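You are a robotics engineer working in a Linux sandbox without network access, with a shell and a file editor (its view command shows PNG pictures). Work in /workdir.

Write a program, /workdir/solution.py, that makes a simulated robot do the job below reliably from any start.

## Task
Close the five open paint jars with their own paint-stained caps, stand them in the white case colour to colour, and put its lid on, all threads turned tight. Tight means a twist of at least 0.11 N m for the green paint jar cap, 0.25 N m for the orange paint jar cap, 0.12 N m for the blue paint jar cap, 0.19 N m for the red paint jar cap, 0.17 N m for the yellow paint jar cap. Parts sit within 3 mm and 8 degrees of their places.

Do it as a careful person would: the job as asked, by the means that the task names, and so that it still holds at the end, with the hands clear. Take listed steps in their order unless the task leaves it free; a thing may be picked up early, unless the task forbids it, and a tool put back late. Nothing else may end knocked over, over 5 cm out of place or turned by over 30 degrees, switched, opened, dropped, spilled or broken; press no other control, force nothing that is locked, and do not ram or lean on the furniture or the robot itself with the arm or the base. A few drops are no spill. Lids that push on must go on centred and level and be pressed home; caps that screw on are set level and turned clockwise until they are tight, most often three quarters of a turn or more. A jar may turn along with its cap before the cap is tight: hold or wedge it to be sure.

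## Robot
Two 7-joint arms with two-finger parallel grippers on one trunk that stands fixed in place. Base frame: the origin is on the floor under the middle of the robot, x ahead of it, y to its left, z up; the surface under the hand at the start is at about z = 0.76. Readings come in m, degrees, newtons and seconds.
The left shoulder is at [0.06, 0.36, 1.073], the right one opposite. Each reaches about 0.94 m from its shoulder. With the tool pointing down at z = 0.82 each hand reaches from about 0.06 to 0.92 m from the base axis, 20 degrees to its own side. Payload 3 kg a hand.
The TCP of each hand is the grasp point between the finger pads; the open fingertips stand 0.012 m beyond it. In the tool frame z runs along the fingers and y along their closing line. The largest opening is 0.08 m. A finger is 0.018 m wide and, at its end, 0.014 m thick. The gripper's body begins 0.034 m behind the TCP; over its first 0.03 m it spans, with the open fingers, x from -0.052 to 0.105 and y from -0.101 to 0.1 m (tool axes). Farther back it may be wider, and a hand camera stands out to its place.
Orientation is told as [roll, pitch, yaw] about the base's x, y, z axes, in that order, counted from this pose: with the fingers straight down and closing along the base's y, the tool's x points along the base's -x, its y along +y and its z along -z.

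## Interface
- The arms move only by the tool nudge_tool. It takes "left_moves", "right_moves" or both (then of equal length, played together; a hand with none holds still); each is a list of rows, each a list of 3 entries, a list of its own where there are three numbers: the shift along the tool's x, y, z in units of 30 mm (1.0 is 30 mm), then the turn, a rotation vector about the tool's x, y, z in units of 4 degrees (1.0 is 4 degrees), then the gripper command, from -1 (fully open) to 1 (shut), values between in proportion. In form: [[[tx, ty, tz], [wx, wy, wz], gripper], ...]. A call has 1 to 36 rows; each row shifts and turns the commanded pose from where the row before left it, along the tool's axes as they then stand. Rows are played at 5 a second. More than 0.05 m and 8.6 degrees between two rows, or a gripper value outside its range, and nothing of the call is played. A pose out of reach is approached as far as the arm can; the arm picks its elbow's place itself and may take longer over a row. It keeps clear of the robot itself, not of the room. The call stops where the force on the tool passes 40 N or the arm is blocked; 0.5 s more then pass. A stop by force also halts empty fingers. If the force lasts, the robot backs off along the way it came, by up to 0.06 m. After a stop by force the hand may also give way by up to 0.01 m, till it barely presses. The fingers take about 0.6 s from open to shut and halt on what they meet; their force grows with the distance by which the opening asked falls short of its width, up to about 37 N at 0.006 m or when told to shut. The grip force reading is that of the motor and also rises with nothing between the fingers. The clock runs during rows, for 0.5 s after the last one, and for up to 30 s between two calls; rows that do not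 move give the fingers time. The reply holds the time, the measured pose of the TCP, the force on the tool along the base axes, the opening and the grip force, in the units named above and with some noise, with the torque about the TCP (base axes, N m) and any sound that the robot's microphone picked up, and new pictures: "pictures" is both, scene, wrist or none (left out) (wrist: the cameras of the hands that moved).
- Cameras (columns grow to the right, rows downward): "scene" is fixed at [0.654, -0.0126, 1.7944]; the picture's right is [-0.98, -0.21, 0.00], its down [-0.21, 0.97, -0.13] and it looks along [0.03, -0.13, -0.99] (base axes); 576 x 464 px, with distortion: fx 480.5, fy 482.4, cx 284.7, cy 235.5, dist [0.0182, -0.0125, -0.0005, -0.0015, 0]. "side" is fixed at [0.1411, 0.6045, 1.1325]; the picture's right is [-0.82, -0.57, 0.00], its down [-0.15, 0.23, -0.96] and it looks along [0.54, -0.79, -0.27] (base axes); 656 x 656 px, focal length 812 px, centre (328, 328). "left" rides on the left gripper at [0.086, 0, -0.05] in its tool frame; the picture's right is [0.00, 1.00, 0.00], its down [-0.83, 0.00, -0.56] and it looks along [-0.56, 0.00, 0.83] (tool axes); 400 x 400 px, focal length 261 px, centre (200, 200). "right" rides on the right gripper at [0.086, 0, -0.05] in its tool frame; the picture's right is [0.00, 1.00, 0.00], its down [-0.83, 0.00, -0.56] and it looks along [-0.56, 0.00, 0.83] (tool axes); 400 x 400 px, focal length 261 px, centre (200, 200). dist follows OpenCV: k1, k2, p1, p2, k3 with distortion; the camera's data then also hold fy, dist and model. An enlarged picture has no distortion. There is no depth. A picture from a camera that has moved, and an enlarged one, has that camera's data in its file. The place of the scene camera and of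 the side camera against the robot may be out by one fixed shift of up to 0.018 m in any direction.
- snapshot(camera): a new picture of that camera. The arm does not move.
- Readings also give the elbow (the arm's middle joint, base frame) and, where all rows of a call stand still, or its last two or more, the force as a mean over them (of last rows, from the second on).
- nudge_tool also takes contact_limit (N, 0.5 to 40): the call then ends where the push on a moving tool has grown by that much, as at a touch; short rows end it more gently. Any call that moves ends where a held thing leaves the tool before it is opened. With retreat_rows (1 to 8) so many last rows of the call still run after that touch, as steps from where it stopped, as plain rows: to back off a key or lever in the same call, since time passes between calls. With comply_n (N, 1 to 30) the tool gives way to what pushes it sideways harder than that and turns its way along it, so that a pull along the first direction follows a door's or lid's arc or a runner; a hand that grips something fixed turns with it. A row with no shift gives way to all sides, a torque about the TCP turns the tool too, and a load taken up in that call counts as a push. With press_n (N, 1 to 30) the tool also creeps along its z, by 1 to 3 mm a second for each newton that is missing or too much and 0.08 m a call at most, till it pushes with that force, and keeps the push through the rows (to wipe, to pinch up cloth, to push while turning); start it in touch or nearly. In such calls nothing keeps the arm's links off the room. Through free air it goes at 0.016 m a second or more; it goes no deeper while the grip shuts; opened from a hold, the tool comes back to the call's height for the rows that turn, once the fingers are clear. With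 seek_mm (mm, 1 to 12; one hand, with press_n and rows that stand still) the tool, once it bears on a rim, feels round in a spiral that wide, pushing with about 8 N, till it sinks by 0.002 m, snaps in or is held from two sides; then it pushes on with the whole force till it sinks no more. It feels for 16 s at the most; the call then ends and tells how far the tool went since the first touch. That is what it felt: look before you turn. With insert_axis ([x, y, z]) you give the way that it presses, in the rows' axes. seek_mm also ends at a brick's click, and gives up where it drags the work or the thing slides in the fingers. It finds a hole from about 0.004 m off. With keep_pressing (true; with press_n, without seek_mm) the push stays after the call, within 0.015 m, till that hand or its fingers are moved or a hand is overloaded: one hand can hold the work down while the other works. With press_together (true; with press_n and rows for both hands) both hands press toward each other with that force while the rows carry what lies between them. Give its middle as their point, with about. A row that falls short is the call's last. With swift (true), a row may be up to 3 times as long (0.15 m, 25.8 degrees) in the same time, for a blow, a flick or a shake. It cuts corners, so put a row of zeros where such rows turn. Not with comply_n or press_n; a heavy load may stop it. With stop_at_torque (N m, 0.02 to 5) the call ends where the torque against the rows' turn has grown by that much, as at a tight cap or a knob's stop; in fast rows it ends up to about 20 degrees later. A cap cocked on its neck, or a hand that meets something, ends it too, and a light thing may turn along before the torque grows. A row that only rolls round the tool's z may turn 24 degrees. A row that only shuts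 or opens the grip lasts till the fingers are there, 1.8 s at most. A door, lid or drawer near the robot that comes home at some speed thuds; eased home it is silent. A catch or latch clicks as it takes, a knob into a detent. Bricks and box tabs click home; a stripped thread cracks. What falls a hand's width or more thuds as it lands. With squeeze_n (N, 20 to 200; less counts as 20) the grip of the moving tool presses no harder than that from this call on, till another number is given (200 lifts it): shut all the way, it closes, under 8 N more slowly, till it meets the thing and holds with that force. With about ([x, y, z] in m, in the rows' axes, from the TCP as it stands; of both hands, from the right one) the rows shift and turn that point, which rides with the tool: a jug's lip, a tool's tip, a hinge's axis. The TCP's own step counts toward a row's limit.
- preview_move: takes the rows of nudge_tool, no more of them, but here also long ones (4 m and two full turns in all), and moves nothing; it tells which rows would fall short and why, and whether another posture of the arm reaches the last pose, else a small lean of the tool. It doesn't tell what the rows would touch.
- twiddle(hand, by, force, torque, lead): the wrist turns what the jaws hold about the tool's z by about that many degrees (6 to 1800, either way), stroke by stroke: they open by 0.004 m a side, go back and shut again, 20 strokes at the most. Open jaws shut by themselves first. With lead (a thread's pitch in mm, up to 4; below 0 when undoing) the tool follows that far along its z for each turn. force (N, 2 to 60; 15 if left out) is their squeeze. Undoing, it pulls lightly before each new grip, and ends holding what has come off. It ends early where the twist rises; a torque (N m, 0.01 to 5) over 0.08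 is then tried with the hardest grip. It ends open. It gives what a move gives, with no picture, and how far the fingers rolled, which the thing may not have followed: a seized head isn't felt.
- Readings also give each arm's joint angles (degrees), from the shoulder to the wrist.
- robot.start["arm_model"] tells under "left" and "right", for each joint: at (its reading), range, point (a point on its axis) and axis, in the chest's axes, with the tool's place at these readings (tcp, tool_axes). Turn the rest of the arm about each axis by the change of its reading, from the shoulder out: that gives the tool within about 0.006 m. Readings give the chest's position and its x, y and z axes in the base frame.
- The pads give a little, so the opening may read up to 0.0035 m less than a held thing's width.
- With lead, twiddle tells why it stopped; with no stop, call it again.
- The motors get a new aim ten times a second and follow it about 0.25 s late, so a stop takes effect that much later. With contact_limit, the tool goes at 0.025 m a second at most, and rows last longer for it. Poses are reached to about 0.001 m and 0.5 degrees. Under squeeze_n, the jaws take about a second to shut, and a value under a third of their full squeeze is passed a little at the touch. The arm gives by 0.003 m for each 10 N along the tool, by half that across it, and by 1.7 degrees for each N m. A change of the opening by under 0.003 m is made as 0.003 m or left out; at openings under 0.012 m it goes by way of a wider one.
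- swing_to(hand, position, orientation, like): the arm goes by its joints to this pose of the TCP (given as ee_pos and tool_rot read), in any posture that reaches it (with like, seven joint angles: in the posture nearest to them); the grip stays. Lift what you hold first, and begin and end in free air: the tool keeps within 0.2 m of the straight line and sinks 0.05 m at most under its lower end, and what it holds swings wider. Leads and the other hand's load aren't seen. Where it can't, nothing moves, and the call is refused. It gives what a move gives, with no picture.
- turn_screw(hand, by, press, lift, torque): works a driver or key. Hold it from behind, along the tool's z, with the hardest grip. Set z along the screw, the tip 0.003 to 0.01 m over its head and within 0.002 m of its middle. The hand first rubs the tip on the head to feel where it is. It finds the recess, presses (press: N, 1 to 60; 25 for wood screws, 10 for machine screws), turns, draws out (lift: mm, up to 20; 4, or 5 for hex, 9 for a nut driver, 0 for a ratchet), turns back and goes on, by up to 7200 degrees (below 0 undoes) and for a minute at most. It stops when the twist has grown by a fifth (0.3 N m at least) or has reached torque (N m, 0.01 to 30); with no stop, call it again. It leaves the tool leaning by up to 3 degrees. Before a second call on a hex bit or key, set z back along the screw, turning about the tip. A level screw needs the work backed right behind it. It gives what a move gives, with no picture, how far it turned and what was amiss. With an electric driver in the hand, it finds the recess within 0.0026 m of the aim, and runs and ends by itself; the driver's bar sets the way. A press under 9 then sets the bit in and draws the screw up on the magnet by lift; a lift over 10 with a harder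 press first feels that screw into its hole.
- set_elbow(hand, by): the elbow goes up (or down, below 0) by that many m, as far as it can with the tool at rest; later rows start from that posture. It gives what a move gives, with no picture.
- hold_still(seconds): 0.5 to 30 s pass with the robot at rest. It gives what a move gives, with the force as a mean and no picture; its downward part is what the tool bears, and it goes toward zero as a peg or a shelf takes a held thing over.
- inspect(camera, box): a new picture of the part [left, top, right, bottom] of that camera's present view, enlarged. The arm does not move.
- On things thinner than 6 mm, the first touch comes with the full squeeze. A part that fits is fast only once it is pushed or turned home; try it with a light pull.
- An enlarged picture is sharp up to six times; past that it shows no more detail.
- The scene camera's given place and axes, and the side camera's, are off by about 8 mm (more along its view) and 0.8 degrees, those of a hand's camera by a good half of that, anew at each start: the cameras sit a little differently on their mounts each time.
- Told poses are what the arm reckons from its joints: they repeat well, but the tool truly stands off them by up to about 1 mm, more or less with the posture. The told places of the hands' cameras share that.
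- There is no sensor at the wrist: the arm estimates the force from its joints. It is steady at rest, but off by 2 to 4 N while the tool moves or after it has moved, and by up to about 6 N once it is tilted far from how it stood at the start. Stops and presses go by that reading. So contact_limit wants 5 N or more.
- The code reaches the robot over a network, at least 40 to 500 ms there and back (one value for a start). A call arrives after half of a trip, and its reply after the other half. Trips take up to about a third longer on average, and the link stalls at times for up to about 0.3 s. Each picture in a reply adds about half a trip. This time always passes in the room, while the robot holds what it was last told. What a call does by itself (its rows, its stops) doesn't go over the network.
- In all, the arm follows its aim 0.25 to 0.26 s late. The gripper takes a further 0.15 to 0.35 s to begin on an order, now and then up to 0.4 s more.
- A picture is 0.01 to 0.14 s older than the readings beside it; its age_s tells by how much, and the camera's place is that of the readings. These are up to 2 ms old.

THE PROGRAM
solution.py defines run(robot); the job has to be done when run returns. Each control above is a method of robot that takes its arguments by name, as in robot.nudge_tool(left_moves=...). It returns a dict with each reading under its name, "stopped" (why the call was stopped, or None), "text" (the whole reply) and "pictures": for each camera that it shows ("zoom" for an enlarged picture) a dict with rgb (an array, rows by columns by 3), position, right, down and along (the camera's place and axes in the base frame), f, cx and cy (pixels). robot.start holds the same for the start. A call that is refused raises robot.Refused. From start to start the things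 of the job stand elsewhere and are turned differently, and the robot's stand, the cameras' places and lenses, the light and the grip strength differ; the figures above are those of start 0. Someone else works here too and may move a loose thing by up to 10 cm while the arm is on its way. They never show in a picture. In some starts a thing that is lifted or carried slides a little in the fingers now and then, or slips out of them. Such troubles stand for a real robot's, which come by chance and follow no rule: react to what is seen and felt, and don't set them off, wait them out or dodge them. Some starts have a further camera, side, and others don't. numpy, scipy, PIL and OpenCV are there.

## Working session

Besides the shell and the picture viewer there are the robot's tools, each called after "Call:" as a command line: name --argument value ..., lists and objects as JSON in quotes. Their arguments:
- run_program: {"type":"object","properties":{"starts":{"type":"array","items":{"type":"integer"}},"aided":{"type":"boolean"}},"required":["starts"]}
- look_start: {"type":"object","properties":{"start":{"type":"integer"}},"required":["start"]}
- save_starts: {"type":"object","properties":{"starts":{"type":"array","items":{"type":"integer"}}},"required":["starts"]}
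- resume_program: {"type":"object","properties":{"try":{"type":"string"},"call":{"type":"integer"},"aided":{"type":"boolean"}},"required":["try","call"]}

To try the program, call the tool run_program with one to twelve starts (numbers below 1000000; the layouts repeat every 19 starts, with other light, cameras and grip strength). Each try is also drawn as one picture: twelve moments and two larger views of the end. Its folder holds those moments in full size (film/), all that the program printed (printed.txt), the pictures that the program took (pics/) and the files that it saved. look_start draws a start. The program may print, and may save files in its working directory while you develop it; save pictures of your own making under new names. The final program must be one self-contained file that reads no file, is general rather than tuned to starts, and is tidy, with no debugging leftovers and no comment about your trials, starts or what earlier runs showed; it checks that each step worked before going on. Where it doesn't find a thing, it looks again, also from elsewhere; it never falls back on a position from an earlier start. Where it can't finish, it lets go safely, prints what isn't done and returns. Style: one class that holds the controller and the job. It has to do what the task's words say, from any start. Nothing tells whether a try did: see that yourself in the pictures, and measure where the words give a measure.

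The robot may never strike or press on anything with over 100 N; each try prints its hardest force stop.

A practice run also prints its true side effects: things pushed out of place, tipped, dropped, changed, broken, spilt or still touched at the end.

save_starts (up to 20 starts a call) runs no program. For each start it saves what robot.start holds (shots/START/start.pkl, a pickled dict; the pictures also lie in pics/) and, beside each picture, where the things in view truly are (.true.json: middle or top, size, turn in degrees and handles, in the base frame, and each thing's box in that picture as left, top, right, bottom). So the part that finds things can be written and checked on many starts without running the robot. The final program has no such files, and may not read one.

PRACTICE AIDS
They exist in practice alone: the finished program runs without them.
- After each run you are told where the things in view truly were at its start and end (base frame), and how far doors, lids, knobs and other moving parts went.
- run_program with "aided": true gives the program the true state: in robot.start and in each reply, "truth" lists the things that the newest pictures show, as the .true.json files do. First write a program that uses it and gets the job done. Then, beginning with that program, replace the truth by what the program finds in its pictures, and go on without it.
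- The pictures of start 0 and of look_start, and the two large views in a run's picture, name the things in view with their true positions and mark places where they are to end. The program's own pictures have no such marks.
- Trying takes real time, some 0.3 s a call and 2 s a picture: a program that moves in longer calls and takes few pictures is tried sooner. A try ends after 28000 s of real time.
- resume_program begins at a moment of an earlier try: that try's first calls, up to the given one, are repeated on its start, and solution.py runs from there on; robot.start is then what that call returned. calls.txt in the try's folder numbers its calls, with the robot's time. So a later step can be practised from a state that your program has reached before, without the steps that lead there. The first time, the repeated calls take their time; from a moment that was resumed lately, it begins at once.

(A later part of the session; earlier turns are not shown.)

```bash
cd /workdir && sed -n 400,790p dev/job.py; cat dev/dbg.py
```

```text
    def study(self, caps):
        """Measure some caps that lie together from several sides; returns a field of what stands round them."""
        middle, views, zooms = np.mean([cap.p for cap in caps], 0), [], []
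        self.park("left")
        self.jaws("right", 0.08)
        for attitudes in ([(-60, 5), (-35, 0)], [(10, 10), (0, 0)], [(90, 0), (110, 15), (130, 20)], [(170, 10), (170, 30)]):
            if self.aim("right", middle, 0.26, attitudes, 0.08):
                views.append(self.look("right"))
                zooms.append(self.look("right", middle, 0.075))
        if not views:
            raise RuntimeError("the caps that are left are out of reach")
        for cap in caps:
            p, _, support = fit(zooms, model(cap).outline, cap.p, np.eye(3), [0.003, 0.003, 0, 0, 0, 0], 0.0007)
            if support < 0.4:
                self.handled = [cap]
                raise RuntimeError(f"the {cap.colour} cap is not where it was")
            cap.p = p
        return obstacle_field(self.overviews + views, middle, self.known())

    @staticmethod
    def cap_grip(tilt, yaw):
        """Where the tool stands from the foot of a cap to take it with the fingertips just off the table."""
        angle = np.radians(tilt)
        forward = down(yaw)[:, 0]
        return (0.0025 + 0.012 * np.cos(angle) + 0.009 * np.sin(angle)) * UP - 0.004 * np.sin(angle) * forward

    def cap_grips(self, cap, field):
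        """Ways to take a cap: yaw, tilt, the room to fixed things and the room to each of the other caps."""
        hand_points = np.vstack([finger_points(2 * CAP_RADIUS[cap.colour] + 0.006), body_points()])
        body = hand_points[:, 2] < -0.033
        grips = []
        for yaw, tilt in itertools.product(range(-90, 221, 10), range(0, 41 if cap.kind == "cap, mouth up" else 1, 5)):
            p = cap.p + self.cap_grip(tilt, yaw)
            if self.posture("right", p, yaw, tilt) is not None:
                points = p + hand_points @ down(yaw, tilt).T
                tried = sum(colour == cap.colour and abs(yaw - a) < 15 and abs(tilt - b) < 8 for colour, a, b in self.grips_tried)
                room = min(field(points).min(), points[body, 2].min() - TABLE - 0.008,
                           0.012 - 2e-5 * abs(tilt - 15) - 2e-6 * abs(yaw - 90),
                           *[2 * gap(points, thing).min() for thing in self.known(*self.caps.values())])
                rooms = {other.colour: 2 * gap(points, other).min() for other in self.caps.values() if other is not cap}
                grips.append((yaw, tilt, 0.003 * tried, room, rooms))
        return grips

    def plan_cap(self, colours):
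        """The cap to take next, with the yaw and tilt for it, so that the tightest grip of all has the most room."""
        caps = [cap for cap in self.caps.values() if distance(cap.p, self.caps[colours[0]].p) < 0.12]
        field = self.study(caps)
        grips = {cap.colour: self.cap_grips(cap, field) for cap in caps if cap.colour in colours}
        plans = []
        for order in itertools.permutations(colour for colour in grips if grips[colour]):
            best = [max((min([room] + [rooms[other] for other in rooms if other not in order[:i]]) - doubt, yaw, tilt)
                        for yaw, tilt, doubt, room, rooms in grips[colour]) for i, colour in enumerate(order)]
            if best:
                plans.append((sorted(room for room, _, _ in best), order[0], *best[0][1:]))
        if not plans:
            raise RuntimeError("the caps that are left are out of reach")
        self.grips_tried.append(max(plans)[1:])
        return self.grips_tried[-1]

    def plan_grip(self, thing, height, wish=90):
        """The hand and the yaw with which an upright round thing is best taken at that height."""
        fingers, p = finger_points(0.046), thing.p + height * UP
        for hand in ("right", "left"):
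            options = [(min(0.012, *[gap(p + fingers @ down(yaw).T, other).min() for other in self.known(thing)])
                        - 1e-5 * abs(yaw + SIDE[hand] * wish), yaw)
                       for yaw in range(-180, 181, 10) if self.posture(hand, p, yaw) is not None]
            if options:
                return hand, max(options)[1]
        raise RuntimeError(f"the {thing.colour} {thing.kind} is out of reach")

    # ------------------------------------------------------------ steps of the job

    def take(self, hand, thing, offset, yaw, tilt=0, opening=0.014, squeeze=HARD):
        """Take a round thing from above, with the tool at an offset from its foot."""
        size = 2 * model(thing).radius
        self.jaws(hand, size + opening)
        self.hover(hand, thing, offset + 0.04 * UP, yaw, tilt)
        p = thing.p + offset
        self.move(hand, p + 0.025 * UP, down(yaw, tilt))
        if self.feel(hand, p, down(yaw, tilt)) > 0.003:
            raise RuntimeError(f"the fingers met something beside the {thing.colour} {thing.kind}")
        self.put_back[hand] = (p, yaw, tilt)
        self.clasp(hand, size, squeeze)
        self.hang = self.pose(hand)[0][2] - TABLE

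    def set_down(self, hand, p, yaw, tilt=0):
        """Carry a load low over the other parts to a free place, stand it there and let go."""
        self.travel(hand, p + 0.02 * UP, yaw, tilt, p[2] + 0.06 if p[0] < 0.7 else CRUISE)
        self.lower(hand, p, down(yaw, tilt))
        held = self.holds(hand)
        self.release(hand, 0.04)
        if not held:
            raise RuntimeError(f"the {hand} hand has lost its part")

    def make_room(self, jar):
        """Stand a jar elsewhere if the right hand can't reach it or has no room to turn round it."""
        p = jar.p + 0.044 * UP
        circle = p + arc(CAP_RADIUS[jar.colour] + 0.014, -0.012)[:, :3]
        if (self.posture("right", p + 0.06 * UP, self.bearing("right", p) + 180) is not None
                and all(gap(circle, other).min() > 0 for other in self.known(jar))):
            return
        height = 0.022 if jar.kind == "open jar" else 0.04
        hand, yaw = self.plan_grip(jar, height)
        self.park(OTHER[hand])
        spot = self.free_spot([0.42, -0.22], [(0, 0)])
        self.take(hand, jar, height * UP, yaw)
        jar.p = spot
        self.put_back[hand] = (spot + height * UP, -90 * SIDE[hand], 0)
        self.set_down(hand, *self.put_back[hand])
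        self.park(hand)

    def turn_over(self, cap, yaw, tilt):
        """Pass a cap that lies mouth up from the right hand to the left, which lays it mouth down."""
        size, (station, meeting) = 2 * CAP_RADIUS[cap.colour], self.station(cap)
        offset = self.cap_grip(tilt, yaw)
        self.take("right", cap, offset, yaw, tilt, 0.007, GENTLE)
        top = -offset @ down(yaw, tilt)
        self.travel("right", meeting + [0.05, -0.12, 0.015], 90, min(tilt, 20))
        cap.p = station
        self.put_back["right"] = (station + self.cap_grip(tilt, 90), 90, tilt)

        offering, taking = turn("x", 90) @ down(90, tilt), turn("x", -90) @ TOOL_DOWN
        self.swing("right", meeting - offering @ top + 0.03 * UP, offering, [20, 5, 10, 158, 112, 60, -160])
        self.move("right", meeting - offering @ top, offering)
        self.jaws("left", size + 0.014)
        self.swing("left", meeting + [0, 0.075, 0.05], taking, [8, 17, 25, 152, 121, 78, -83])
        self.move("left", meeting + [0, 0.034, 0], taking)
        if not self.holds("right"):
            raise RuntimeError(f"the {cap.colour} cap has left the fingers")
        axes = turn("x", -90)
        top, seen = self.measure_aloft("left", altered(cap, kind="cap"), meeting, axes, [0.002, 0.003, 0.004, 6, 0, 1.5], np.eye(3))
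        taking = seen @ axes.T @ taking
        self.move("left", top + 0.02 * seen[:, 2], taking)
        if self.feel("left", top + 0.002 * seen[:, 2], taking) > 0.003:
            raise RuntimeError(f"the left hand met something beside the {cap.colour} cap")
        self.clasp("left", size, GENTLE)
        self.jaws("right", size + 0.014)
        self.put_back["left"] = (station + (CAP_HEIGHT + 0.002) * UP, 0, 0)
        self.move("right", self.pose("right")[0] + [0, -0.07, 0])
        self.park("right")
        self.swing_upright("left", station + 0.14 * UP, 0)
        self.set_down("left", *self.put_back["left"])
        cap.kind = "cap"
        self.park("left")

    def screw_on(self, jar, cap, yaw):
        """Set the cap on its jar, or take it where it sits there, and turn it most of the way home."""
        start = self.bearing("right", jar.p) + 180
        if cap is None:
            self.take("right", jar, (CLOSED_HEIGHT + 0.002) * UP, start)
        else:
            self.take("right", cap, self.cap_grip(0, 0) - 0.001 * UP, yaw)
            self.hover("right", jar, 0.085 * UP, start, height=TABLE + 0.085)
            p = jar.p + (CLOSED_HEIGHT - CAP_HEIGHT + THREAD_PITCH) * UP - self.check_load("right", cap)
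            self.move("right", p + 0.02 * UP, down(start))
            if not self.lower("right", p, down(start)):
                raise RuntimeError(f"the {jar.colour} cap did not go onto its jar")
            jar.kind = "closed jar"
            del self.caps[jar.colour]
        self.nudge("right", [([0, 0, 0], [0, 0, 12])] * 23, press_n=15)
        p, (yaw, _) = self.pose("right")[0], self.angles("right")
        jar.p, self.hang = at(p, TABLE), p[2] - TABLE
        self.put_back["right"] = (p, yaw, 0)

    def tighten(self, jar):
        """Hold the jar in the left hand and turn its cap until the twist, felt as the give of the left wrist, stays high."""
        home, size = self.put_back["right"][0], 2 * CAP_RADIUS[jar.colour]
        self.put_back["right"] = (home, 70, 0)
        self.travel("right", self.station()[1], 140, height=TABLE + 0.11)
        waist = self.pose("right")[0] + self.check_load("right", jar) + 0.012 * UP
        holding = turn("xy", [-90, -90]) @ TOOL_DOWN
        self.jaws("left", 0.05)
        self.swing("left", waist + [0, 0.12, 0.07], holding, [9, 24, 24, 150, 120, 78, -178])
        self.move("left", waist + [0, 0.03, 0], holding)
        if self.feel("left", waist + [0, 0.001, 0], holding) > 0.003:
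            raise RuntimeError(f"the left hand met something beside the {jar.colour} jar")
        self.clasp("left", 0.03, HARD)
        rest = self.pose("left")[1]

        twists = []
        while len(twists) < 20 and jar.colour not in self.tight:
            if self.angles("right")[0] < 45:
                self.jaws("right", size + 0.008)
                self.nudge("right", [([0, 0, 0], [0, 0, -20])] * 5)
                self.clasp("right", size, HARD)
            self.nudge("right", [([0, 0, THREAD_PITCH / 72], [0, 0, 5])] * 5)
            twists.append(-(rest @ turn_between(rest, self.pose("left")[1]))[2] / WRIST_GIVE)
            wanted = max(0.3, 1.3 * TWIST[jar.colour]) if len(twists) < 14 else TWIST[jar.colour]
            if len(twists) > 4 and sum(twist > wanted for twist in twists[-3:]) >= 2:
                self.tight.add(jar.colour)

        self.jaws("left", 0.05)
        self.move("left", waist + [0, 0.08, 0], holding)
        self.move("left", waist + [0, 0.16, 0.07], holding)
        self.park("left")
        self.set_down("right", *self.put_back["right"])
        if jar.colour not in self.tight:
            raise RuntimeError(f"the {jar.colour} cap did not come tight")

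    def close_jar(self, colours):
        """Close the jar of one of these colours: one that has its cap on already, or the one whose cap lies best."""
        started = [colour for colour in colours if colour not in self.caps]
        colour, yaw, tilt = (started[0], 0, 0) if started else self.plan_cap(colours)
        jar, cap = self.jars[colour], self.caps.get(colour)
        self.handled = [jar]
        self.make_room(jar)
        if cap is not None and cap.kind == "cap, mouth up":
            self.handled = [cap]
            self.turn_over(cap, yaw, tilt)
            yaw = self.plan_grip(cap, CAP_HEIGHT, 150)[1]
        self.handled = [jar] if cap is None else [jar, cap]
        self.screw_on(jar, cap, yaw)
        self.tighten(jar)

    def read_case(self):
        """Measure the case; see by the rings which colour goes into which well, and which jars stand in theirs."""
        case = self.case
        self.park("left")
        self.jaws("right", 0.08)
        yaw = heading(case.R) % 180
        self.aim("right", case.p + 0.018 * UP, 0.22, [(yaw - 90, 20), (yaw + 90, 20), (yaw, 20)], 0.06)
        view = self.look("right", case.p + 0.018 * UP, 0.12)
        found = [seen for seen in sightings(view, case, 2, 0.45) if distance(seen.p, case.p) < 0.015]
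        if not found:
            raise RuntimeError("the case is not where it was")
        case.p, case.R = found[0].p, same_way(found[0].R, case.R)
        if not self.wells:
            wells = [make_thing("well", p=case.p + x * case.R[:, 0], x=x, support=1) for x in WELLS]
            wells = sort_by_colour([altered(well, paint=paint_seen(view, well)) for well in wells])
            if len(wells) < len(WELLS):
                raise RuntimeError("the colours of the wells are not clear")
            self.wells = {colour: well.x for colour, well in wells.items()}
        for colour in self.tight & set(self.jars):
            cap = case.p + self.wells[colour] * case.R[:, 0] + (WELL_FLOOR + CLOSED_HEIGHT - CAP_HEIGHT) * UP
            if any(distance(seen.p, cap) < 0.003 for seen in match(view, [make_thing("cap", colour, cap)], 0.4)):
                case.filled[self.wells[colour]] = colour
                del self.jars[colour]

    def stow(self, jar):
        """Stand a closed jar in the well of its colour."""
        case = self.case
        self.handled = [jar]
        if self.plan_grip(jar, 0.04)[0] != "right":
            self.make_room(jar)
        self.take("right", jar, 0.04 * UP, self.plan_grip(jar, 0.04)[1])
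        self.handled = [case, jar]
        well, yaw = make_thing("well", jar.colour, case.p + self.wells[jar.colour] * case.R[:, 0]), heading(case.R) % 180
        self.hover("right", well, 0.105 * UP, yaw, height=TABLE + 0.105)
        p = well.p + WELL_FLOOR * UP - self.check_load("right", jar)
        self.move("right", p + 0.03 * UP, down(yaw))
        if not self.lower("right", p, down(yaw), 0.004):
            raise RuntimeError(f"the {jar.colour} jar did not go into its well")
        self.release("right", 0.05)
        jar.p = well.p
        self.read_case()
        if jar.colour in self.jars:
            raise RuntimeError(f"the {jar.colour} jar does not stand in its well")

    def put_lid_on(self):
        case, lid = self.handled = self.case, self.lid
        grip = 0.037 * UP
        hand = "left" if all(self.posture("left", thing.p + 0.1 * UP, -90) is not None for thing in (case, lid)) else "right"
        self.park(OTHER[hand])
        self.jaws(hand, 0.08)
        middle = -90 * SIDE[hand]
        case_yaw = self.measure_box(hand, case, middle + wrap(heading(case.R) - middle, 180))
        middle = (middle + case_yaw) / 2
        yaw = self.measure_box(hand, lid, middle + wrap(heading(lid.R) - middle, 180))
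        self.move(hand, lid.p + grip + 0.03 * UP, down(yaw))
        if self.feel(hand, lid.p + grip, down(yaw)) > 0.003:
            raise RuntimeError("the fingers met something beside the lid")
        self.put_back[hand] = (lid.p + grip, yaw, 0)
        self.clasp(hand, 0.054, GENTLE)
        p = case.p + grip + LID_SEAT * UP
        self.travel(hand, p + 0.055 * UP, case_yaw, height=p[2] + 0.055)
        if not (self.holds(hand) and self.lower(hand, p, down(case_yaw))):
            raise RuntimeError("the lid did not go onto the case")
        self.nudge(hand, [([0, 0, 0], [0, 0, 0])] * 10, press_n=14)
        self.release(hand, 0.08)
        lid.p, lid.R = case.p, case.R
        self.check_lid(hand, case_yaw)

    def check_lid(self, hand, yaw):
        """Make sure that the lid sits level on the case, and over its middle."""
        case = self.case
        self.jaws(hand, 0.08)
        self.aim(hand, case.p + 0.02 * UP, 0.22, [(yaw + 90, 15), (yaw - 90, 15), (yaw + 90, 0), (yaw - 90, 0)])
        seat = case.p + LID_SEAT * UP
        halves = [self.look(hand, seat + side * 0.06 * case.R[:, 0] + 0.03 * UP, 0.065) for side in (-1, 1)]
        p, R, support = fit(halves, model(self.lid).outline, seat, case.R, [0.003, 0.003, 0.003, 0, 2, 1.5], 0.0005, case.R)
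        if support < 0.3 or distance(p, seat) > 0.006 or p[2] > seat[2] + 0.005 or abs(R[2, 0]) > 0.04:
            raise RuntimeError("the lid does not sit on the case")
        self.lid_on = True

    # ------------------------------------------------------------ the whole job

    def clear_hands(self):
        """Stand what the hands hold on the table, and draw both arms back."""
        if all(map(self.holds, SIDE)):
            self.jaws("left", 0.05)
        for hand in sorted(SIDE, key=self.holds):
            p, R = self.pose(hand)
            level = R[2, 2] > -0.6
            if self.holds(hand):
                place, yaw, tilt = self.put_back[hand]
                if level:
                    self.swing_upright(hand, at(p, CRUISE + 0.02), -45 * SIDE[hand])
                self.set_down(hand, place, yaw, tilt)
            elif level:
                self.jaws(hand, 0.05)
                self.move(hand, p + [0, 0.08 * SIDE[hand], 0])
                self.move(hand, p + [0, 0.14 * SIDE[hand], 0.07])
            self.park(hand)

    def try_step(self, step, *args):
        """Do a step, and tell whether it worked."""
        try:
            step(*args)
            return True
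        except (RuntimeError, self.robot.Refused) as mishap:
            print(f"{self.now['time']:.0f} s: {mishap}")
            return False

    def attempt(self, step, *args):
        """Do a step; after a mishap, clear the hands and find the things that it handled anew."""
        if self.try_step(step, *args):
            return True
        any(self.try_step(self.clear_hands) for _ in range(3))
        for thing in self.handled:
            self.try_step(self.refind, thing)
        return False

    def refind(self, thing):
        colour = thing.colour
        if thing is self.caps.get(colour):
            self.search(thing, ["cap, mouth up", "cap"])
        elif thing is self.jars.get(colour):
            self.search(thing, ["closed jar"] if colour in self.tight else ["open jar", "closed jar"])
            if thing.kind == "closed jar":
                self.caps.pop(colour, None)
            elif colour not in self.caps:
                self.caps[colour] = make_thing("cap", colour, thing.p)
                self.refind(self.caps[colour])
        elif thing is self.case:
            self.search(thing, ["case"])
            if self.jars:
                self.read_case()
        elif thing is self.lid:
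            self.search(thing, ["lid"])

    def close_jars(self):
        tries = {colour: 5 for colour in self.jars if colour in self.caps}
        while colours := [colour for colour in tries if tries[colour] and colour not in self.tight]:
            self.handled = []
            if not self.attempt(self.close_jar, colours):
                tries[next((thing.colour for thing in self.handled if thing.colour in colours), colours[0])] -= 1

    def stow_jars(self):
        """Fill the case from one end, so that no jar hides the next well from the hand's camera."""
        self.handled = [self.case]
        if any(self.attempt(self.read_case) for _ in range(3)):
            toward_camera = np.sign(down(heading(self.case.R) % 180)[:, 0] @ self.case.R[:, 0])
            for colour in sorted(self.tight, key=lambda colour: toward_camera * self.wells[colour]):
                for _ in range(4):
                    if colour in self.jars:
                        self.attempt(self.stow, self.jars[colour])

    def run(self):
        any(self.attempt(self.survey) for _ in range(2))
        self.close_jars()
        if self.case is not None:
            self.stow_jars()
        stowed = list(self.case.filled.values()) if self.case else []
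        if len(stowed) == len(HUE) and self.lid is not None:
            any(self.attempt(self.put_lid_on) for _ in range(4))
        any(self.try_step(self.clear_hands) for _ in range(3))
        undone = ([f"the {colour} jar is not closed tight" for colour in HUE if colour not in self.tight]
                  + [f"the {colour} jar is not in the case" for colour in HUE if colour not in stowed]
                  + ["the lid is not on"] * (not self.lid_on))
        print("Not done: " + "; ".join(undone) + "." if undone else "Done: the jars are closed tight, in the case and under the lid.")


def run(robot):
    PaintJob(robot).run()


# ---- debug tail
import re, pickle, time, traceback, sys, inspect as _insp
_log = open('log.txt', 'w'); _shots = []; _T = {}; _job = [None]
np.set_printoptions(precision=4, suppress=True, linewidth=200)
def L(*a): print('%6.1f' % _job[0].now['time'], *a, file=_log, flush=True)
def _where(n=4): return '<'.join(f.function for f in _insp.stack(0)[2:] if f.function not in ('w', '<lambda>', '<genexpr>', '<listcomp>', 'attempt', 'try_step', '_run_code', '_run_module_as_main', 'run', '<module>', 'look', 'nudge', 'follow', 'arrive'))[:70]
class _Spy:
    def __init__(s, r): s.r = r; s.start = r.start; s.Refused = r.Refused; s.n = 0
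    def __getattr__(s, name):
        def w(**kw):
            s.n += 1
            try: o = getattr(s.r, name)(**kw)
            except s.Refused as e: L('REFUSED', name, _where(), e); raise
            for x in o.get('truth') or []: _T[x['name']] = x
            if o.get('stopped') and 'changed by as much' not in o['stopped']: L('STOP', s.n, _where(), o['stopped'])
            m = re.search(r'[^\n]*(crack|thud|click|sound|heard|clatter)[^\n]*', o.get('text', ''), re.I)
            if m: L('SOUND', s.n, _where(), m.group(0)); print('SOUND', o.get('time'), m.group(0)[:80])
            return o
        return w
_fit = fit
def fit(views, outline, p, R, spread, grain=0.0004, frame=np.eye(3)):
    r = _fit(views, outline, p, R, spread, grain, frame)
    w = _insp.stack(0)[1].function
    if w != 'match': L('  fit', w, 'moved', ((r[0] - p) @ frame * 1000).round(1), 'turn', (Rotation.from_matrix(r[1] @ R.T).as_rotvec(degrees=True) @ frame).round(1), 'sup %.2f' % r[2])
    return r
def _name(t): return f"{t.colour or ''} {t.kind} {t.p[:2].round(4)}"
class Dbg(PaintJob):
    def shoot(s, hand, point=None, half=None):
        shot = super().shoot(hand, point, half); c = dict(shot[0]); c['rgb'] = cv2.imencode('.png', c['rgb'])[1]
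        _shots.append(dict(tag=_where(), h=hand, cam=c, p=shot[1], w=shot[2], t=s.now['time'], n=s.robot.n, T={k: v for k, v in _T.items() if 'paint' in k})); return shot
    def survey(s):
        t = time.process_time(); super().survey(); L('survey cpu %.0f' % (time.process_time() - t))
        for x in s.known(): L('  found', _name(x), round(heading(x.R)), '%.2f' % x.support, x.paint and np.round(x.paint, 2))
    def measure(s, hand, thing):
        p = thing.p; super().measure(hand, thing); L('  measure', _name(thing), ((thing.p - p) * 1000).round(1))
    def scan(s, hand, spot, things, sought=None):
        n = s.robot.n; r = super().scan(hand, spot, things, sought)
        L('  scan', hand, spot[:2], 'zooms', s.robot.n - n - 4, [(x.kind[:8], x.p[:2].round(3).tolist(), round(x.support, 2), x.paint and round(x.paint[0])) for x in r])
        return r
    def cap_grips(s, cap, field):
        r = super().cap_grips(cap, field); s.dbg_grips = {**getattr(s, 'dbg_grips', {}), cap.colour: r}; return r
    def feel(s, hand, p, R=None):
        r = super().feel(hand, p, R); L('  feel', _where()[:22], hand, 'short %.1f' % (r * 1000), s.pose(hand)[0], bool(s.now['stopped'])); return r
    def clasp(s, hand, size, squeeze):
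        try: super().clasp(hand, size, squeeze)
        finally: L('  clasp', hand, size, s.width(hand), s.now[hand + '_grip_force'])
    def nudge(s, hand, rows, **o):
        r = super().nudge(hand, rows, **o)
        if _insp.stack(0)[1].function == 'tighten': R = s.pose('left')[1]; L('  twist yawR %.0f left %.2f' % (s.angles('right')[0], np.degrees(np.arctan2(R[1, 1], R[0, 1]))), s.now['right_wrist_force'])
        return r
    def plan_cap(s, colours):
        r = super().plan_cap(colours); g = [g for g in s.dbg_grips[r[0]] if g[:2] == r[1:]][0]
        L('plan', r, 'fixed %.1f caps %.1f' % (g[3] * 1000, 1000 * min([0.02, *g[4].values()])), [(c, k.kind[-2:], k.p[:2].round(3).tolist()) for c, k in s.caps.items()]); return r
    def check_load(s, hand, thing):
        r = super().check_load(hand, thing); L('  load', ((r + s.hang * UP) @ s.pose(hand)[1] * 1000).round(1)); return r
    def try_step(s, step, *args):
        def w():
            try: step(*args)
            except Exception as e: L('MISHAP', s.robot.n, e, [f.name for f in traceback.extract_tb(e.__traceback__) if f.name != 'w']); raise
        return super().try_step(w)
for _n in ('turn_over', 'screw_on', 'tighten', 'stow', 'put_lid_on', 'search', 'make_room', 'read_case'):
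    def _mk(n):
        def w(s, *a, **k):
            L(n.upper(), 'call', s.robot.n, *[_name(x) if isinstance(x, SimpleNamespace) else x for x in a]); return getattr(PaintJob, n)(s, *a, **k)
        return w
    setattr(Dbg, _n, _mk(_n))
def run(robot):
    j = _job[0] = Dbg(_Spy(robot))
    try: j.run()
    finally: pickle.dump(dict(shots=_shots, camera={h: vars(c) for h, c in j.camera.items()}), open('data.pkl', 'wb'))
```

Call:
run_program --starts '[60,61,66,57,58,59]' --aided true

```text
start 60: the program ran to its end; ended at 1027 s after 642 calls; force stops 0; side effects: none; picture: runs/021_start60/film.png
truly, at the start (base frame, m): paint case middle [0.47, -0.033, 0.769], turned -83.0 degrees; red paint jar middle [0.565, 0.014, 0.779], turned -90.0 degrees; orange paint jar middle [0.565, -0.122, 0.779], turned -90.0 degrees; yellow paint jar middle [0.565, 0.082, 0.779], turned -90.0 degrees; green paint jar middle [0.565, 0.15, 0.779], turned -90.0 degrees; blue paint jar middle [0.567, -0.074, 0.779], turned -84.0 degrees; paint case lid middle [0.46, 0.206, 0.782], turned -61.0 degrees; red paint jar cap middle [0.758, -0.252, 0.766], turned -90.0 degrees; orange paint jar cap middle [0.784, -0.202, 0.766], turned -90.0 degrees; yellow paint jar cap middle [0.758, -0.185, 0.766], turned -90.0 degrees; green paint jar cap middle [0.788, -0.233, 0.766], turned -90.0 degrees; blue paint jar cap middle [0.833, -0.206, 0.766], turned -84.0 degrees; wooden plaque middle [0.63, 0.395, 0.766], turned -86.0 degrees; mixing cup middle [0.76, 0.34, 0.776], turned -90.0 degrees; sponge middle [0.51, 0.39, 0.776]; mixing cup middle [0.755, 0.415, 0.776], turned -90.0 degrees
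truly, at the end (base frame, m): paint case middle [0.472, -0.035, 0.769], turned -83.0 degrees; red paint jar middle [0.462, 0.041, 0.783], turned 59.0 degrees; orange paint jar middle [0.468, 0.003, 0.783], turned 48.0 degrees; yellow paint jar middle [0.472, -0.036, 0.783], turned 47.0 degrees; green paint jar middle [0.476, -0.074, 0.783], turned 63.0 degrees; blue paint jar middle [0.482, -0.111, 0.783], turned 66.0 degrees; paint case lid middle [0.472, -0.036, 0.788], turned -83.0 degrees; red paint jar cap middle [0.462, 0.041, 0.799], turned 36.0 degrees; orange paint jar cap middle [0.468, 0.003, 0.799], turned -87.0 degrees; yellow paint jar cap middle [0.472, -0.036, 0.799], turned -20.0 degrees; green paint jar cap middle [0.476, -0.074, 0.799], turned 18.0 degrees; blue paint jar cap middle [0.482, -0.111, 0.799], turned -28.0 degrees; sponge middle [0.51, 0.39, 0.776]; glue gun middle [0.616, -0.266, 0.782], turned 7.0 degrees; rear axle middle [0.558, -0.477, 0.772], turned to 0.0 degrees (shut 0.0, open 360.0); glue gun trigger middle [0.601, -0.282, 0.78], slid to -0.0 (shut 0.0, open 0.014)
truly, parts that move: rear axle turns from 0 (shut) to 360 (open) degrees: 0 at the start, 0 to 0 on the way, 0 at the end; glue gun trigger slides from 0 (shut) to 14 (open) mm: -0 at the start, -0 to -0 on the way, -0 at the end; steel box lid turns from 0 (shut) to 105 (open) degrees: -0 at the start, -0 to -0 on the way, -0 at the end; glue gun stand turns from 0 (shut) to 80 (open) degrees: 0 at the start, 0 to 0 on the way, 0 at the end
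447 s: the green cap did not go onto its jar
Done: the jars are closed tight, in the case and under the lid.

start 61: the program ran to its end; ended at 1025 s after 561 calls; force stops 0; side effects: none; picture: runs/021_start61/film.png
truly, at the start (base frame, m): paint case middle [0.553, -0.158, 0.769], turned 85.0 degrees; red paint jar middle [0.665, -0.086, 0.779], turned -90.0 degrees; orange paint jar middle [0.665, -0.222, 0.779], turned -90.0 degrees; yellow paint jar middle [0.665, -0.018, 0.779], turned -90.0 degrees; green paint jar middle [0.665, 0.05, 0.779], turned -90.0 degrees; blue paint jar middle [0.665, -0.154, 0.779], turned -90.0 degrees; paint case lid middle [0.57, 0.113, 0.782], turned -112.0 degrees; red paint jar cap middle [0.858, -0.352, 0.766], turned -90.0 degrees; orange paint jar cap middle [0.884, -0.302, 0.766], turned -90.0 degrees; yellow paint jar cap middle [0.858, -0.285, 0.766], turned -90.0 degrees; green paint jar cap middle [0.888, -0.333, 0.766], turned -90.0 degrees; blue paint jar cap middle [0.915, -0.314, 0.766], turned -90.0 degrees; glue gun middle [0.716, -0.366, 0.782], turned 7.0 degrees; glue gun trigger middle [0.701, -0.382, 0.78], slid to -0.0 (shut 0.0, open 0.014); sponge middle [0.61, 0.29, 0.776]; wooden plaque middle [0.73, 0.295, 0.766], turned -86.0 degrees
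truly, at the end (base frame, m): paint case middle [0.554, -0.156, 0.769], turned 85.0 degrees; red paint jar middle [0.549, -0.231, 0.783], turned 36.0 degrees; orange paint jar middle [0.551, -0.193, 0.783], turned 66.0 degrees; yellow paint jar middle [0.555, -0.155, 0.783], turned 42.0 degrees; green paint jar middle [0.557, -0.118, 0.783], turned 47.0 degrees; blue paint jar middle [0.561, -0.08, 0.783], turned 49.0 degrees; paint case lid middle [0.555, -0.155, 0.788], turned -95.0 degrees; red paint jar cap middle [0.549, -0.231, 0.799], turned 18.0 degrees; orange paint jar cap middle [0.551, -0.193, 0.799], turned -27.0 degrees; yellow paint jar cap middle [0.555, -0.155, 0.799], turned -39.0 degrees; green paint jar cap middle [0.557, -0.118, 0.799], turned 20.0 degrees; blue paint jar cap middle [0.561, -0.08, 0.799], turned -11.0 degrees; sponge middle [0.61, 0.29, 0.776]; sanding block middle [0.615, 0.47, 0.775], turned -96.0 degrees; glue gun middle [0.716, -0.366, 0.782], turned 7.0 degrees; glue gun trigger middle [0.701, -0.382, 0.78], slid to -0.0 (shut 0.0, open 0.014)
truly, parts that move: glue gun trigger slides from 0 (shut) to 14 (open) mm: -0 at the start, -0 to -0 on the way, -0 at the end; glue gun stand turns from 0 (shut) to 80 (open) degrees: 0 at the start, 0 to 0 on the way, 0 at the end; steel box lid turns from 0 (shut) to 105 (open) degrees: -0 at the start, -0 to -0 on the way, -0 at the end; rear axle turns from 0 (shut) to 360 (open) degrees: 0 at the start, 0 to 0 on the way, 0 at the end
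Done: the jars are closed tight, in the case and under the lid.

start 66: the program ran to its end; ended at 1010 s after 574 calls; force stops 0; side effects: none; picture: runs/021_start66/film.png
truly, at the start (base frame, m): paint case middle [0.573, -0.211, 0.769], turned -111.0 degrees; red paint jar middle [0.665, -0.136, 0.779], turned -90.0 degrees; orange paint jar middle [0.665, -0.272, 0.779], turned -90.0 degrees; yellow paint jar middle [0.665, -0.068, 0.779], turned -90.0 degrees; green paint jar middle [0.665, 0.0, 0.779], turned -90.0 degrees; blue paint jar middle [0.666, -0.207, 0.779], turned -87.0 degrees; paint case lid middle [0.554, 0.012, 0.782], turned -90.0 degrees; red paint jar cap middle [0.858, -0.402, 0.766], turned -90.0 degrees; orange paint jar cap middle [0.884, -0.352, 0.766], turned -90.0 degrees; yellow paint jar cap middle [0.858, -0.335, 0.766], turned -90.0 degrees; green paint jar cap middle [0.888, -0.383, 0.766], turned -90.0 degrees; blue paint jar cap middle [0.924, -0.352, 0.766], turned -87.0 degrees; sponge middle [0.61, 0.24, 0.776]; wooden plaque middle [0.73, 0.245, 0.766], turned -86.0 degrees; glue gun trigger middle [0.701, -0.432, 0.78], slid to -0.0 (shut 0.0, open 0.014); glue gun middle [0.717, -0.416, 0.782], turned 7.0 degrees
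truly, at the end (base frame, m): paint case middle [0.575, -0.209, 0.769], turned -111.0 degrees; red paint jar middle [0.603, -0.139, 0.783], turned -21.0 degrees; orange paint jar middle [0.589, -0.173, 0.783], turned 60.0 degrees; yellow paint jar middle [0.575, -0.209, 0.783], turned 25.0 degrees; green paint jar middle [0.561, -0.244, 0.783], turned 15.0 degrees; blue paint jar middle [0.546, -0.281, 0.783], turned 45.0 degrees; paint case lid middle [0.575, -0.209, 0.788], turned -111.0 degrees; red paint jar cap middle [0.603, -0.139, 0.799], turned -45.0 degrees; orange paint jar cap middle [0.589, -0.173, 0.799], turned -73.0 degrees; yellow paint jar cap middle [0.575, -0.209, 0.799], turned -85.0 degrees; green paint jar cap middle [0.561, -0.244, 0.799], turned -25.0 degrees; blue paint jar cap middle [0.546, -0.281, 0.799], turned -27.0 degrees; sanding block middle [0.615, 0.42, 0.775], turned -96.0 degrees; sponge middle [0.61, 0.24, 0.776]; glue gun trigger middle [0.701, -0.432, 0.78], slid to -0.0 (shut 0.0, open 0.014); glue gun middle [0.717, -0.416, 0.782], turned 7.0 degrees
truly, parts that move: glue gun trigger slides from 0 (shut) to 14 (open) mm: -0 at the start, -0 to -0 on the way, -0 at the end; glue gun stand turns from 0 (shut) to 80 (open) degrees: 0 at the start, 0 to 0 on the way, 0 at the end; steel box lid turns from 0 (shut) to 105 (open) degrees: -0 at the start, -0 to -0 on the way, -0 at the end; rear axle turns from 0 (shut) to 360 (open) degrees: 0 at the start, 0 to 0 on the way, 0 at the end
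Done: the jars are closed tight, in the case and under the lid.

start 57: the program ran to its end; ended at 930 s after 558 calls; force stops 1, the hardest at 40 N; side effects: none; picture: runs/021_start57/film.png
truly, at the start (base frame, m): paint case middle [0.572, -0.085, 0.769], turned -98.0 degrees; red paint jar middle [0.665, -0.086, 0.779], turned -90.0 degrees; orange paint jar middle [0.665, -0.222, 0.779], turned -90.0 degrees; yellow paint jar middle [0.665, -0.018, 0.779], turned -90.0 degrees; green paint jar middle [0.665, 0.05, 0.779], turned -90.0 degrees; blue paint jar middle [0.665, -0.154, 0.779], turned -90.0 degrees; paint case lid middle [0.676, 0.176, 0.782], turned -179.0 degrees; red paint jar cap middle [0.858, -0.352, 0.766], turned -90.0 degrees; orange paint jar cap middle [0.884, -0.302, 0.766], turned -90.0 degrees; yellow paint jar cap middle [0.858, -0.285, 0.766], turned -90.0 degrees; green paint jar cap middle [0.888, -0.333, 0.766], turned -90.0 degrees; blue paint jar cap middle [0.915, -0.314, 0.766], turned -90.0 degrees; sponge middle [0.61, 0.29, 0.776]; wooden plaque middle [0.73, 0.295, 0.766], turned -86.0 degrees; glue gun trigger middle [0.701, -0.382, 0.78], slid to -0.0 (shut 0.0, open 0.014); mixing cup middle [0.86, 0.24, 0.776], turned -90.0 degrees
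truly, at the end (base frame, m): paint case middle [0.572, -0.087, 0.769], turned -98.0 degrees; red paint jar middle [0.583, -0.012, 0.783], turned 56.0 degrees; orange paint jar middle [0.577, -0.049, 0.783], turned 53.0 degrees; yellow paint jar middle [0.572, -0.086, 0.783], turned 28.0 degrees; green paint jar middle [0.567, -0.125, 0.783], turned 44.0 degrees; blue paint jar middle [0.562, -0.162, 0.783], turned 45.0 degrees; paint case lid middle [0.572, -0.087, 0.788], turned -98.0 degrees; red paint jar cap middle [0.583, -0.012, 0.799], turned 21.0 degrees; orange paint jar cap middle [0.577, -0.049, 0.799], turned -43.0 degrees; yellow paint jar cap middle [0.572, -0.086, 0.799], turned -74.0 degrees; green paint jar cap middle [0.567, -0.125, 0.799], turned 19.0 degrees; blue paint jar cap middle [0.562, -0.162, 0.799], turned -14.0 degrees; sponge middle [0.61, 0.29, 0.776]; sanding block middle [0.615, 0.47, 0.775], turned -96.0 degrees; glue gun middle [0.716, -0.366, 0.782], turned 7.0 degrees; glue gun trigger middle [0.701, -0.382, 0.78], slid to -0.0 (shut 0.0, open 0.014)
truly, parts that move: glue gun trigger slides from 0 (shut) to 14 (open) mm: -0 at the start, -0 to -0 on the way, -0 at the end; glue gun stand turns from 0 (shut) to 80 (open) degrees: 0 at the start, 0 to 0 on the way, 0 at the end; steel box lid turns from 0 (shut) to 105 (open) degrees: -0 at the start, -0 to -0 on the way, -0 at the end; rear axle turns from 0 (shut) to 360 (open) degrees: 0 at the start, 0 to 0 on the way, 0 at the end
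Done: the jars are closed tight, in the case and under the lid.

start 58: the program ran to its end; ended at 1142 s after 586 calls; force stops 0; side effects: none; picture: runs/021_start58/film.png
truly, at the start (base frame, m): paint case middle [0.456, -0.066, 0.769], turned -90.0 degrees; red paint jar middle [0.565, -0.036, 0.779], turned -90.0 degrees; orange paint jar middle [0.565, -0.172, 0.779], turned -90.0 degrees; yellow paint jar middle [0.565, 0.032, 0.779], turned -90.0 degrees; green paint jar middle [0.565, 0.1, 0.779], turned -90.0 degrees; blue paint jar middle [0.567, -0.097, 0.779], turned -89.0 degrees; paint case lid middle [0.469, 0.17, 0.782], turned -93.0 degrees; red paint jar cap middle [0.758, -0.302, 0.766], turned -90.0 degrees; orange paint jar cap middle [0.784, -0.252, 0.766], turned -90.0 degrees; yellow paint jar cap middle [0.758, -0.235, 0.766], turned -90.0 degrees; green paint jar cap middle [0.788, -0.283, 0.766], turned -90.0 degrees; blue paint jar cap middle [0.819, -0.252, 0.766], turned -89.0 degrees; sponge middle [0.51, 0.34, 0.776]; glue gun trigger middle [0.601, -0.332, 0.78], slid to -0.0 (shut 0.0, open 0.014); glue gun middle [0.617, -0.316, 0.782], turned 7.0 degrees; wooden plaque middle [0.63, 0.345, 0.766], turned -86.0 degrees
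truly, at the end (base frame, m): paint case middle [0.456, -0.066, 0.769], turned -90.0 degrees; red paint jar middle [0.457, 0.011, 0.783], turned 41.0 degrees; orange paint jar middle [0.456, -0.027, 0.783], turned 46.0 degrees; yellow paint jar middle [0.456, -0.066, 0.783], turned 38.0 degrees; green paint jar middle [0.456, -0.104, 0.783], turned 34.0 degrees; blue paint jar middle [0.456, -0.142, 0.783], turned 48.0 degrees; paint case lid middle [0.457, -0.066, 0.788], turned -90.0 degrees; red paint jar cap middle [0.457, 0.011, 0.799], turned -96.0 degrees; orange paint jar cap middle [0.456, -0.027, 0.799], turned -4.0 degrees; yellow paint jar cap middle [0.456, -0.066, 0.799], turned -32.0 degrees; green paint jar cap middle [0.456, -0.104, 0.799], turned -93.0 degrees; blue paint jar cap middle [0.456, -0.142, 0.799], turned -35.0 degrees; sponge middle [0.51, 0.34, 0.776]; glue gun middle [0.617, -0.316, 0.782], turned 7.0 degrees; glue gun trigger middle [0.601, -0.332, 0.78], slid to -0.0 (shut 0.0, open 0.014); sanding block middle [0.515, 0.52, 0.775], turned -96.0 degrees
truly, parts that move: glue gun trigger slides from 0 (shut) to 14 (open) mm: -0 at the start, -0 to -0 on the way, -0 at the end; rear axle turns from 0 (shut) to 360 (open) degrees: 0 at the start, 0 to 0 on the way, 0 at the end; glue gun stand turns from 0 (shut) to 80 (open) degrees: 0 at the start, 0 to 0 on the way, 0 at the end; steel box lid turns from 0 (shut) to 105 (open) degrees: -0 at the start, -0 to -0 on the way, -0 at the end
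Done: the jars are closed tight, in the case and under the lid.

start 59: the program ran to its end; ended at 1092 s after 673 calls; force stops 0; side effects: none; picture: runs/021_start59/film.png
truly, at the start (base frame, m): paint case middle [0.464, -0.063, 0.769], turned -83.0 degrees; red paint jar middle [0.565, -0.036, 0.779], turned -90.0 degrees; orange paint jar middle [0.565, -0.172, 0.779], turned -90.0 degrees; yellow paint jar middle [0.565, 0.032, 0.779], turned -90.0 degrees; green paint jar middle [0.565, 0.1, 0.779], turned -90.0 degrees; blue paint jar middle [0.573, -0.091, 0.779], turned -91.0 degrees; paint case lid middle [0.486, 0.161, 0.782], turned -103.0 degrees; red paint jar cap middle [0.758, -0.302, 0.766], turned -90.0 degrees; orange paint jar cap middle [0.784, -0.252, 0.766], turned -90.0 degrees; yellow paint jar cap middle [0.758, -0.235, 0.766], turned -90.0 degrees; green paint jar cap middle [0.788, -0.283, 0.766], turned -90.0 degrees; blue paint jar cap middle [0.82, -0.255, 0.766], turned -91.0 degrees; wooden plaque middle [0.63, 0.345, 0.766], turned -86.0 degrees; mixing cup middle [0.76, 0.29, 0.776], turned -90.0 degrees; sponge middle [0.51, 0.34, 0.776]; mixing cup middle [0.755, 0.365, 0.776], turned -90.0 degrees
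truly, at the end (base frame, m): paint case middle [0.464, -0.062, 0.769], turned -83.0 degrees; red paint jar middle [0.454, 0.014, 0.783], turned 56.0 degrees; orange paint jar middle [0.459, -0.024, 0.783], turned 56.0 degrees; yellow paint jar middle [0.463, -0.062, 0.783], turned 55.0 degrees; green paint jar middle [0.468, -0.099, 0.783], turned 60.0 degrees; blue paint jar middle [0.473, -0.138, 0.783], turned 52.0 degrees; paint case lid middle [0.464, -0.062, 0.788], turned -83.0 degrees; red paint jar cap middle [0.454, 0.014, 0.799], turned 28.0 degrees; orange paint jar cap middle [0.459, -0.024, 0.799], turned 65.0 degrees; yellow paint jar cap middle [0.463, -0.062, 0.799], turned -13.0 degrees; green paint jar cap middle [0.468, -0.099, 0.799], turned -64.0 degrees; blue paint jar cap middle [0.473, -0.138, 0.799], turned -27.0 degrees; sponge middle [0.51, 0.34, 0.776]; glue gun middle [0.617, -0.316, 0.782], turned 7.0 degrees; glue gun trigger middle [0.601, -0.332, 0.78], slid to -0.0 (shut 0.0, open 0.014); wooden plaque middle [0.63, 0.345, 0.766], turned -86.0 degrees
truly, parts that move: glue gun trigger slides from 0 (shut) to 14 (open) mm: -0 at the start, -0 to -0 on the way, -0 at the end; rear axle turns from 0 (shut) to 360 (open) degrees: 0 at the start, 0 to 0 on the way, 0 at the end; glue gun stand turns from 0 (shut) to 80 (open) degrees: 0 at the start, 0 to 0 on the way, 0 at the end; steel box lid turns from 0 (shut) to 105 (open) degrees: -0 at the start, -0 to -0 on the way, -0 at the end
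649 s: the orange cap did not go onto its jar
Done: the jars are closed tight, in the case and under the lid.
```

```bash
cd /workdir/runs && grep -n "MISHAP\|STOP\|REFUSED\|SOUND" 021_start*/log.txt; echo; grep -n -B12 -A8 "STOP" 021_start57/log.txt | cut -c1-220; echo; grep -n -B16 -A6 "MISHAP" 021_start60/log.txt | cut -c1-200;  echo; grep -n -B16 -A6 "MISHAP" 021_start59/log.txt | cut -c1-200
```

```text
021_start57/log.txt:169: 667.6 STOP 401 feel<feel<lower<set_down<turn_over<close_jar<close_jars stopped in row 7 (left hand): the force on the tool passed its limit at 40 N (the readings are from after the stop); the commanded pose is now the measured one
021_start59/log.txt:160: 649.4 MISHAP 399 the orange cap did not go onto its jar ['close_jar', 'screw_on']
021_start60/log.txt:119: 447.0 MISHAP 287 the green cap did not go onto its jar ['close_jar', 'screw_on']

157- 594.9   twist yawR 116 left -0.70 [-0.3, 0.9, 0.6]
158- 609.4   feel lower<set_down<tighten right short 6.4 [0.6671 0.0516 0.8028] True
159- 628.2   fit study moved [ 0.1 -0.2  0. ] turn [0. 0. 0.] sup 0.77
160- 628.2 plan ('blue', 160, 25) fixed 8.8 caps 20.0 [('blue', 'up', [0.914, -0.314])]
161- 628.2 MAKE_ROOM call 379 blue open jar [ 0.6628 -0.1523]
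162- 628.2 TURN_OVER call 379 blue cap, mouth up [ 0.9142 -0.3139] 160 25
163- 632.6   measure blue cap, mouth up [ 0.9151 -0.3144] [ 0.9 -0.5  0. ]
164- 635.6   feel take<turn_over<close_j right short 0.7 [ 0.9131 -0.314   0.7767] False
165- 637.1   clasp right 0.033 0.0315 19.0
166- 652.3   fit measure_aloft moved [ 1.6 -1.7  0.4] turn [-1.   0.  -0.7] sup 0.77
167- 654.9   feel turn_over<close_jar<cl left short 0.6 [ 0.402  -0.0302  0.9152] False
168- 656.5   clasp left 0.033 0.0315 18.8
169: 667.6 STOP 401 feel<feel<lower<set_down<turn_over<close_jar<close_jars stopped in row 7 (left hand): the force on the tool passed its limit at 40 N (the readings are from after the stop); the commanded pose is now t
170- 669.7   feel lower<set_down<turn_ov left short 5.7 [ 0.3996 -0.0298  0.7727] True
171- 675.7 SCREW_ON call 404 blue open jar [ 0.6628 -0.1523] blue cap [ 0.4  -0.03] 150
172- 680.1   measure blue cap [ 0.3968 -0.0303] [-3.2 -0.3  0. ]
173- 683.2   feel take<screw_on<close_ja right short 0.2 [ 0.397  -0.0304  0.7735] False
174- 684.9   clasp right 0.033 0.0313 24.7
175- 688.0   measure blue open jar [ 0.6656 -0.1537] [ 2.8 -1.4  0. ]
176- 688.0   fit measure_aloft moved [-1.3 -0.   0.7] turn [0.1 1.  0. ] sup 0.86
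177- 688.0   load [-0.6 -0.   0.2]

103- 398.2   fit measure_aloft moved [ 0.7 -3.4 -0.4] turn [ 0.1 -0.  -1.1] sup 0.78
104- 400.7   feel turn_over<close_jar<cl left short 0.4 [ 0.3906 -0.0311  0.9146] False
105- 402.3   clasp left 0.03 0.0293 20.8
106- 415.8   feel lower<set_down<turn_ov left short 7.3 [ 0.3702 -0.0307  0.7743] True
107- 422.8 SCREW_ON call 267 green open jar [0.5682 0.149 ] green cap [ 0.37 -0.03] 150
108- 427.0   measure green cap [ 0.3697 -0.0292] [-0.3  0.8  0. ]
109- 430.0   feel take<screw_on<close_ja right short 0.8 [ 0.3696 -0.0297  0.7729] False
110- 431.7   clasp right 0.03 0.029 35.7
111- 435.1   measure green open jar [0.5647 0.1503] [-3.5  1.3  0. ]
112- 435.1   fit measure_aloft moved [ 0.7 -0.2 -0.8] turn [-0.3  1.1  0. ] sup 0.89
113- 435.1   load [-0.4 -0.2 -0.3]
114- 438.9   feel lower<screw_on<close_j right short 13.1 [0.5648 0.1509 0.8111] True
115- 440.8   feel lower<screw_on<close_j right short 13.2 [0.5659 0.1513 0.8112] True
116- 442.8   feel lower<screw_on<close_j right short 13.2 [0.5641 0.1502 0.8112] True
117- 444.9   feel lower<screw_on<close_j right short 13.2 [0.5666 0.1495 0.8112] True
118- 447.0   feel lower<screw_on<close_j right short 13.4 [0.5647 0.1521 0.8114] True
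119: 447.0 MISHAP 287 the green cap did not go onto its jar ['close_jar', 'screw_on']
120- 453.3   feel lower<set_down<clear_h right short 6.6 [ 0.3695 -0.0294  0.7731] True
121- 458.9 SEARCH call 293 green open jar [0.5647 0.1503] ['open jar', 'closed jar']
122- 463.1   scan left [0.5647 0.1503] zooms 1 [('open jar', [0.568, 0.151], 0.67, 109)]
123- 467.2 SEARCH call 302 green cap [ 0.3697 -0.0292] ['cap, mouth up', 'cap']
124- 471.5   scan right [ 0.3697 -0.0292] zooms 1 [('cap', [0.369, -0.03], 0.6, None)]
125- 491.8   fit study moved [ 0.4 -0.4  0. ] turn [0. 0. 0.] sup 0.81

144- 599.4   fit measure_aloft moved [-1.5  0.3 -0.6] turn [-0.8  0.  -1.4] sup 0.63
145- 602.2   feel turn_over<close_jar<cl left short 1.1 [ 0.3887 -0.0375  0.9154] False
146- 604.2   clasp left 0.03 0.0288 20.3
147- 617.7   feel lower<set_down<turn_ov left short 8.3 [ 0.3656 -0.0398  0.7753] True
148- 625.4 SCREW_ON call 380 orange open jar [ 0.5633 -0.1725] orange cap [ 0.365 -0.04 ] 150
149- 629.6   measure orange cap [ 0.3667 -0.0414] [ 1.7 -1.4  0. ]
150- 632.7   feel take<screw_on<close_ja right short 0.8 [ 0.3674 -0.0412  0.7736] False
151- 633.9   clasp right 0.03 0.0286 35.4
152- 637.3   measure orange open jar [ 0.5658 -0.1716] [2.5 0.8 0. ]
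153- 637.3   fit measure_aloft moved [ 0.7 -0.1 -0.7] turn [0.6 1.4 0. ] sup 0.85
154- 637.3   load [-0.1 -0.1 -0.2]
155- 641.0   feel lower<screw_on<close_j right short 12.3 [ 0.5665 -0.1726  0.8109] True
156- 643.1   feel lower<screw_on<close_j right short 12.9 [ 0.5679 -0.1705  0.8115] True
157- 645.1   feel lower<screw_on<close_j right short 13.0 [ 0.5647 -0.172   0.8117] True
158- 647.2   feel lower<screw_on<close_j right short 12.4 [ 0.5665 -0.1726  0.8111] True
159- 649.4   feel lower<screw_on<close_j right short 12.9 [ 0.566  -0.1706  0.8116] True
160: 649.4 MISHAP 399 the orange cap did not go onto its jar ['close_jar', 'screw_on']
161- 654.8   feel lower<set_down<clear_h right short 6.9 [ 0.3664 -0.0413  0.7734] True
162- 662.3 SEARCH call 407 orange open jar [ 0.5658 -0.1716] ['open jar', 'closed jar']
163- 666.5   scan right [ 0.5658 -0.1716] zooms 1 [('open jar', [0.564, -0.172], 0.59, 11)]
164- 672.0 SEARCH call 415 orange cap [ 0.3667 -0.0414] ['cap, mouth up', 'cap']
165- 675.0   scan right [ 0.3667 -0.0414] zooms 1 [('closed j', [0.364, -0.042], 0.6, None)]
166- 680.2   scan right [ 0.3667 -0.0414] zooms 1 [('cap', [0.365, -0.042], 0.85, None)]
```

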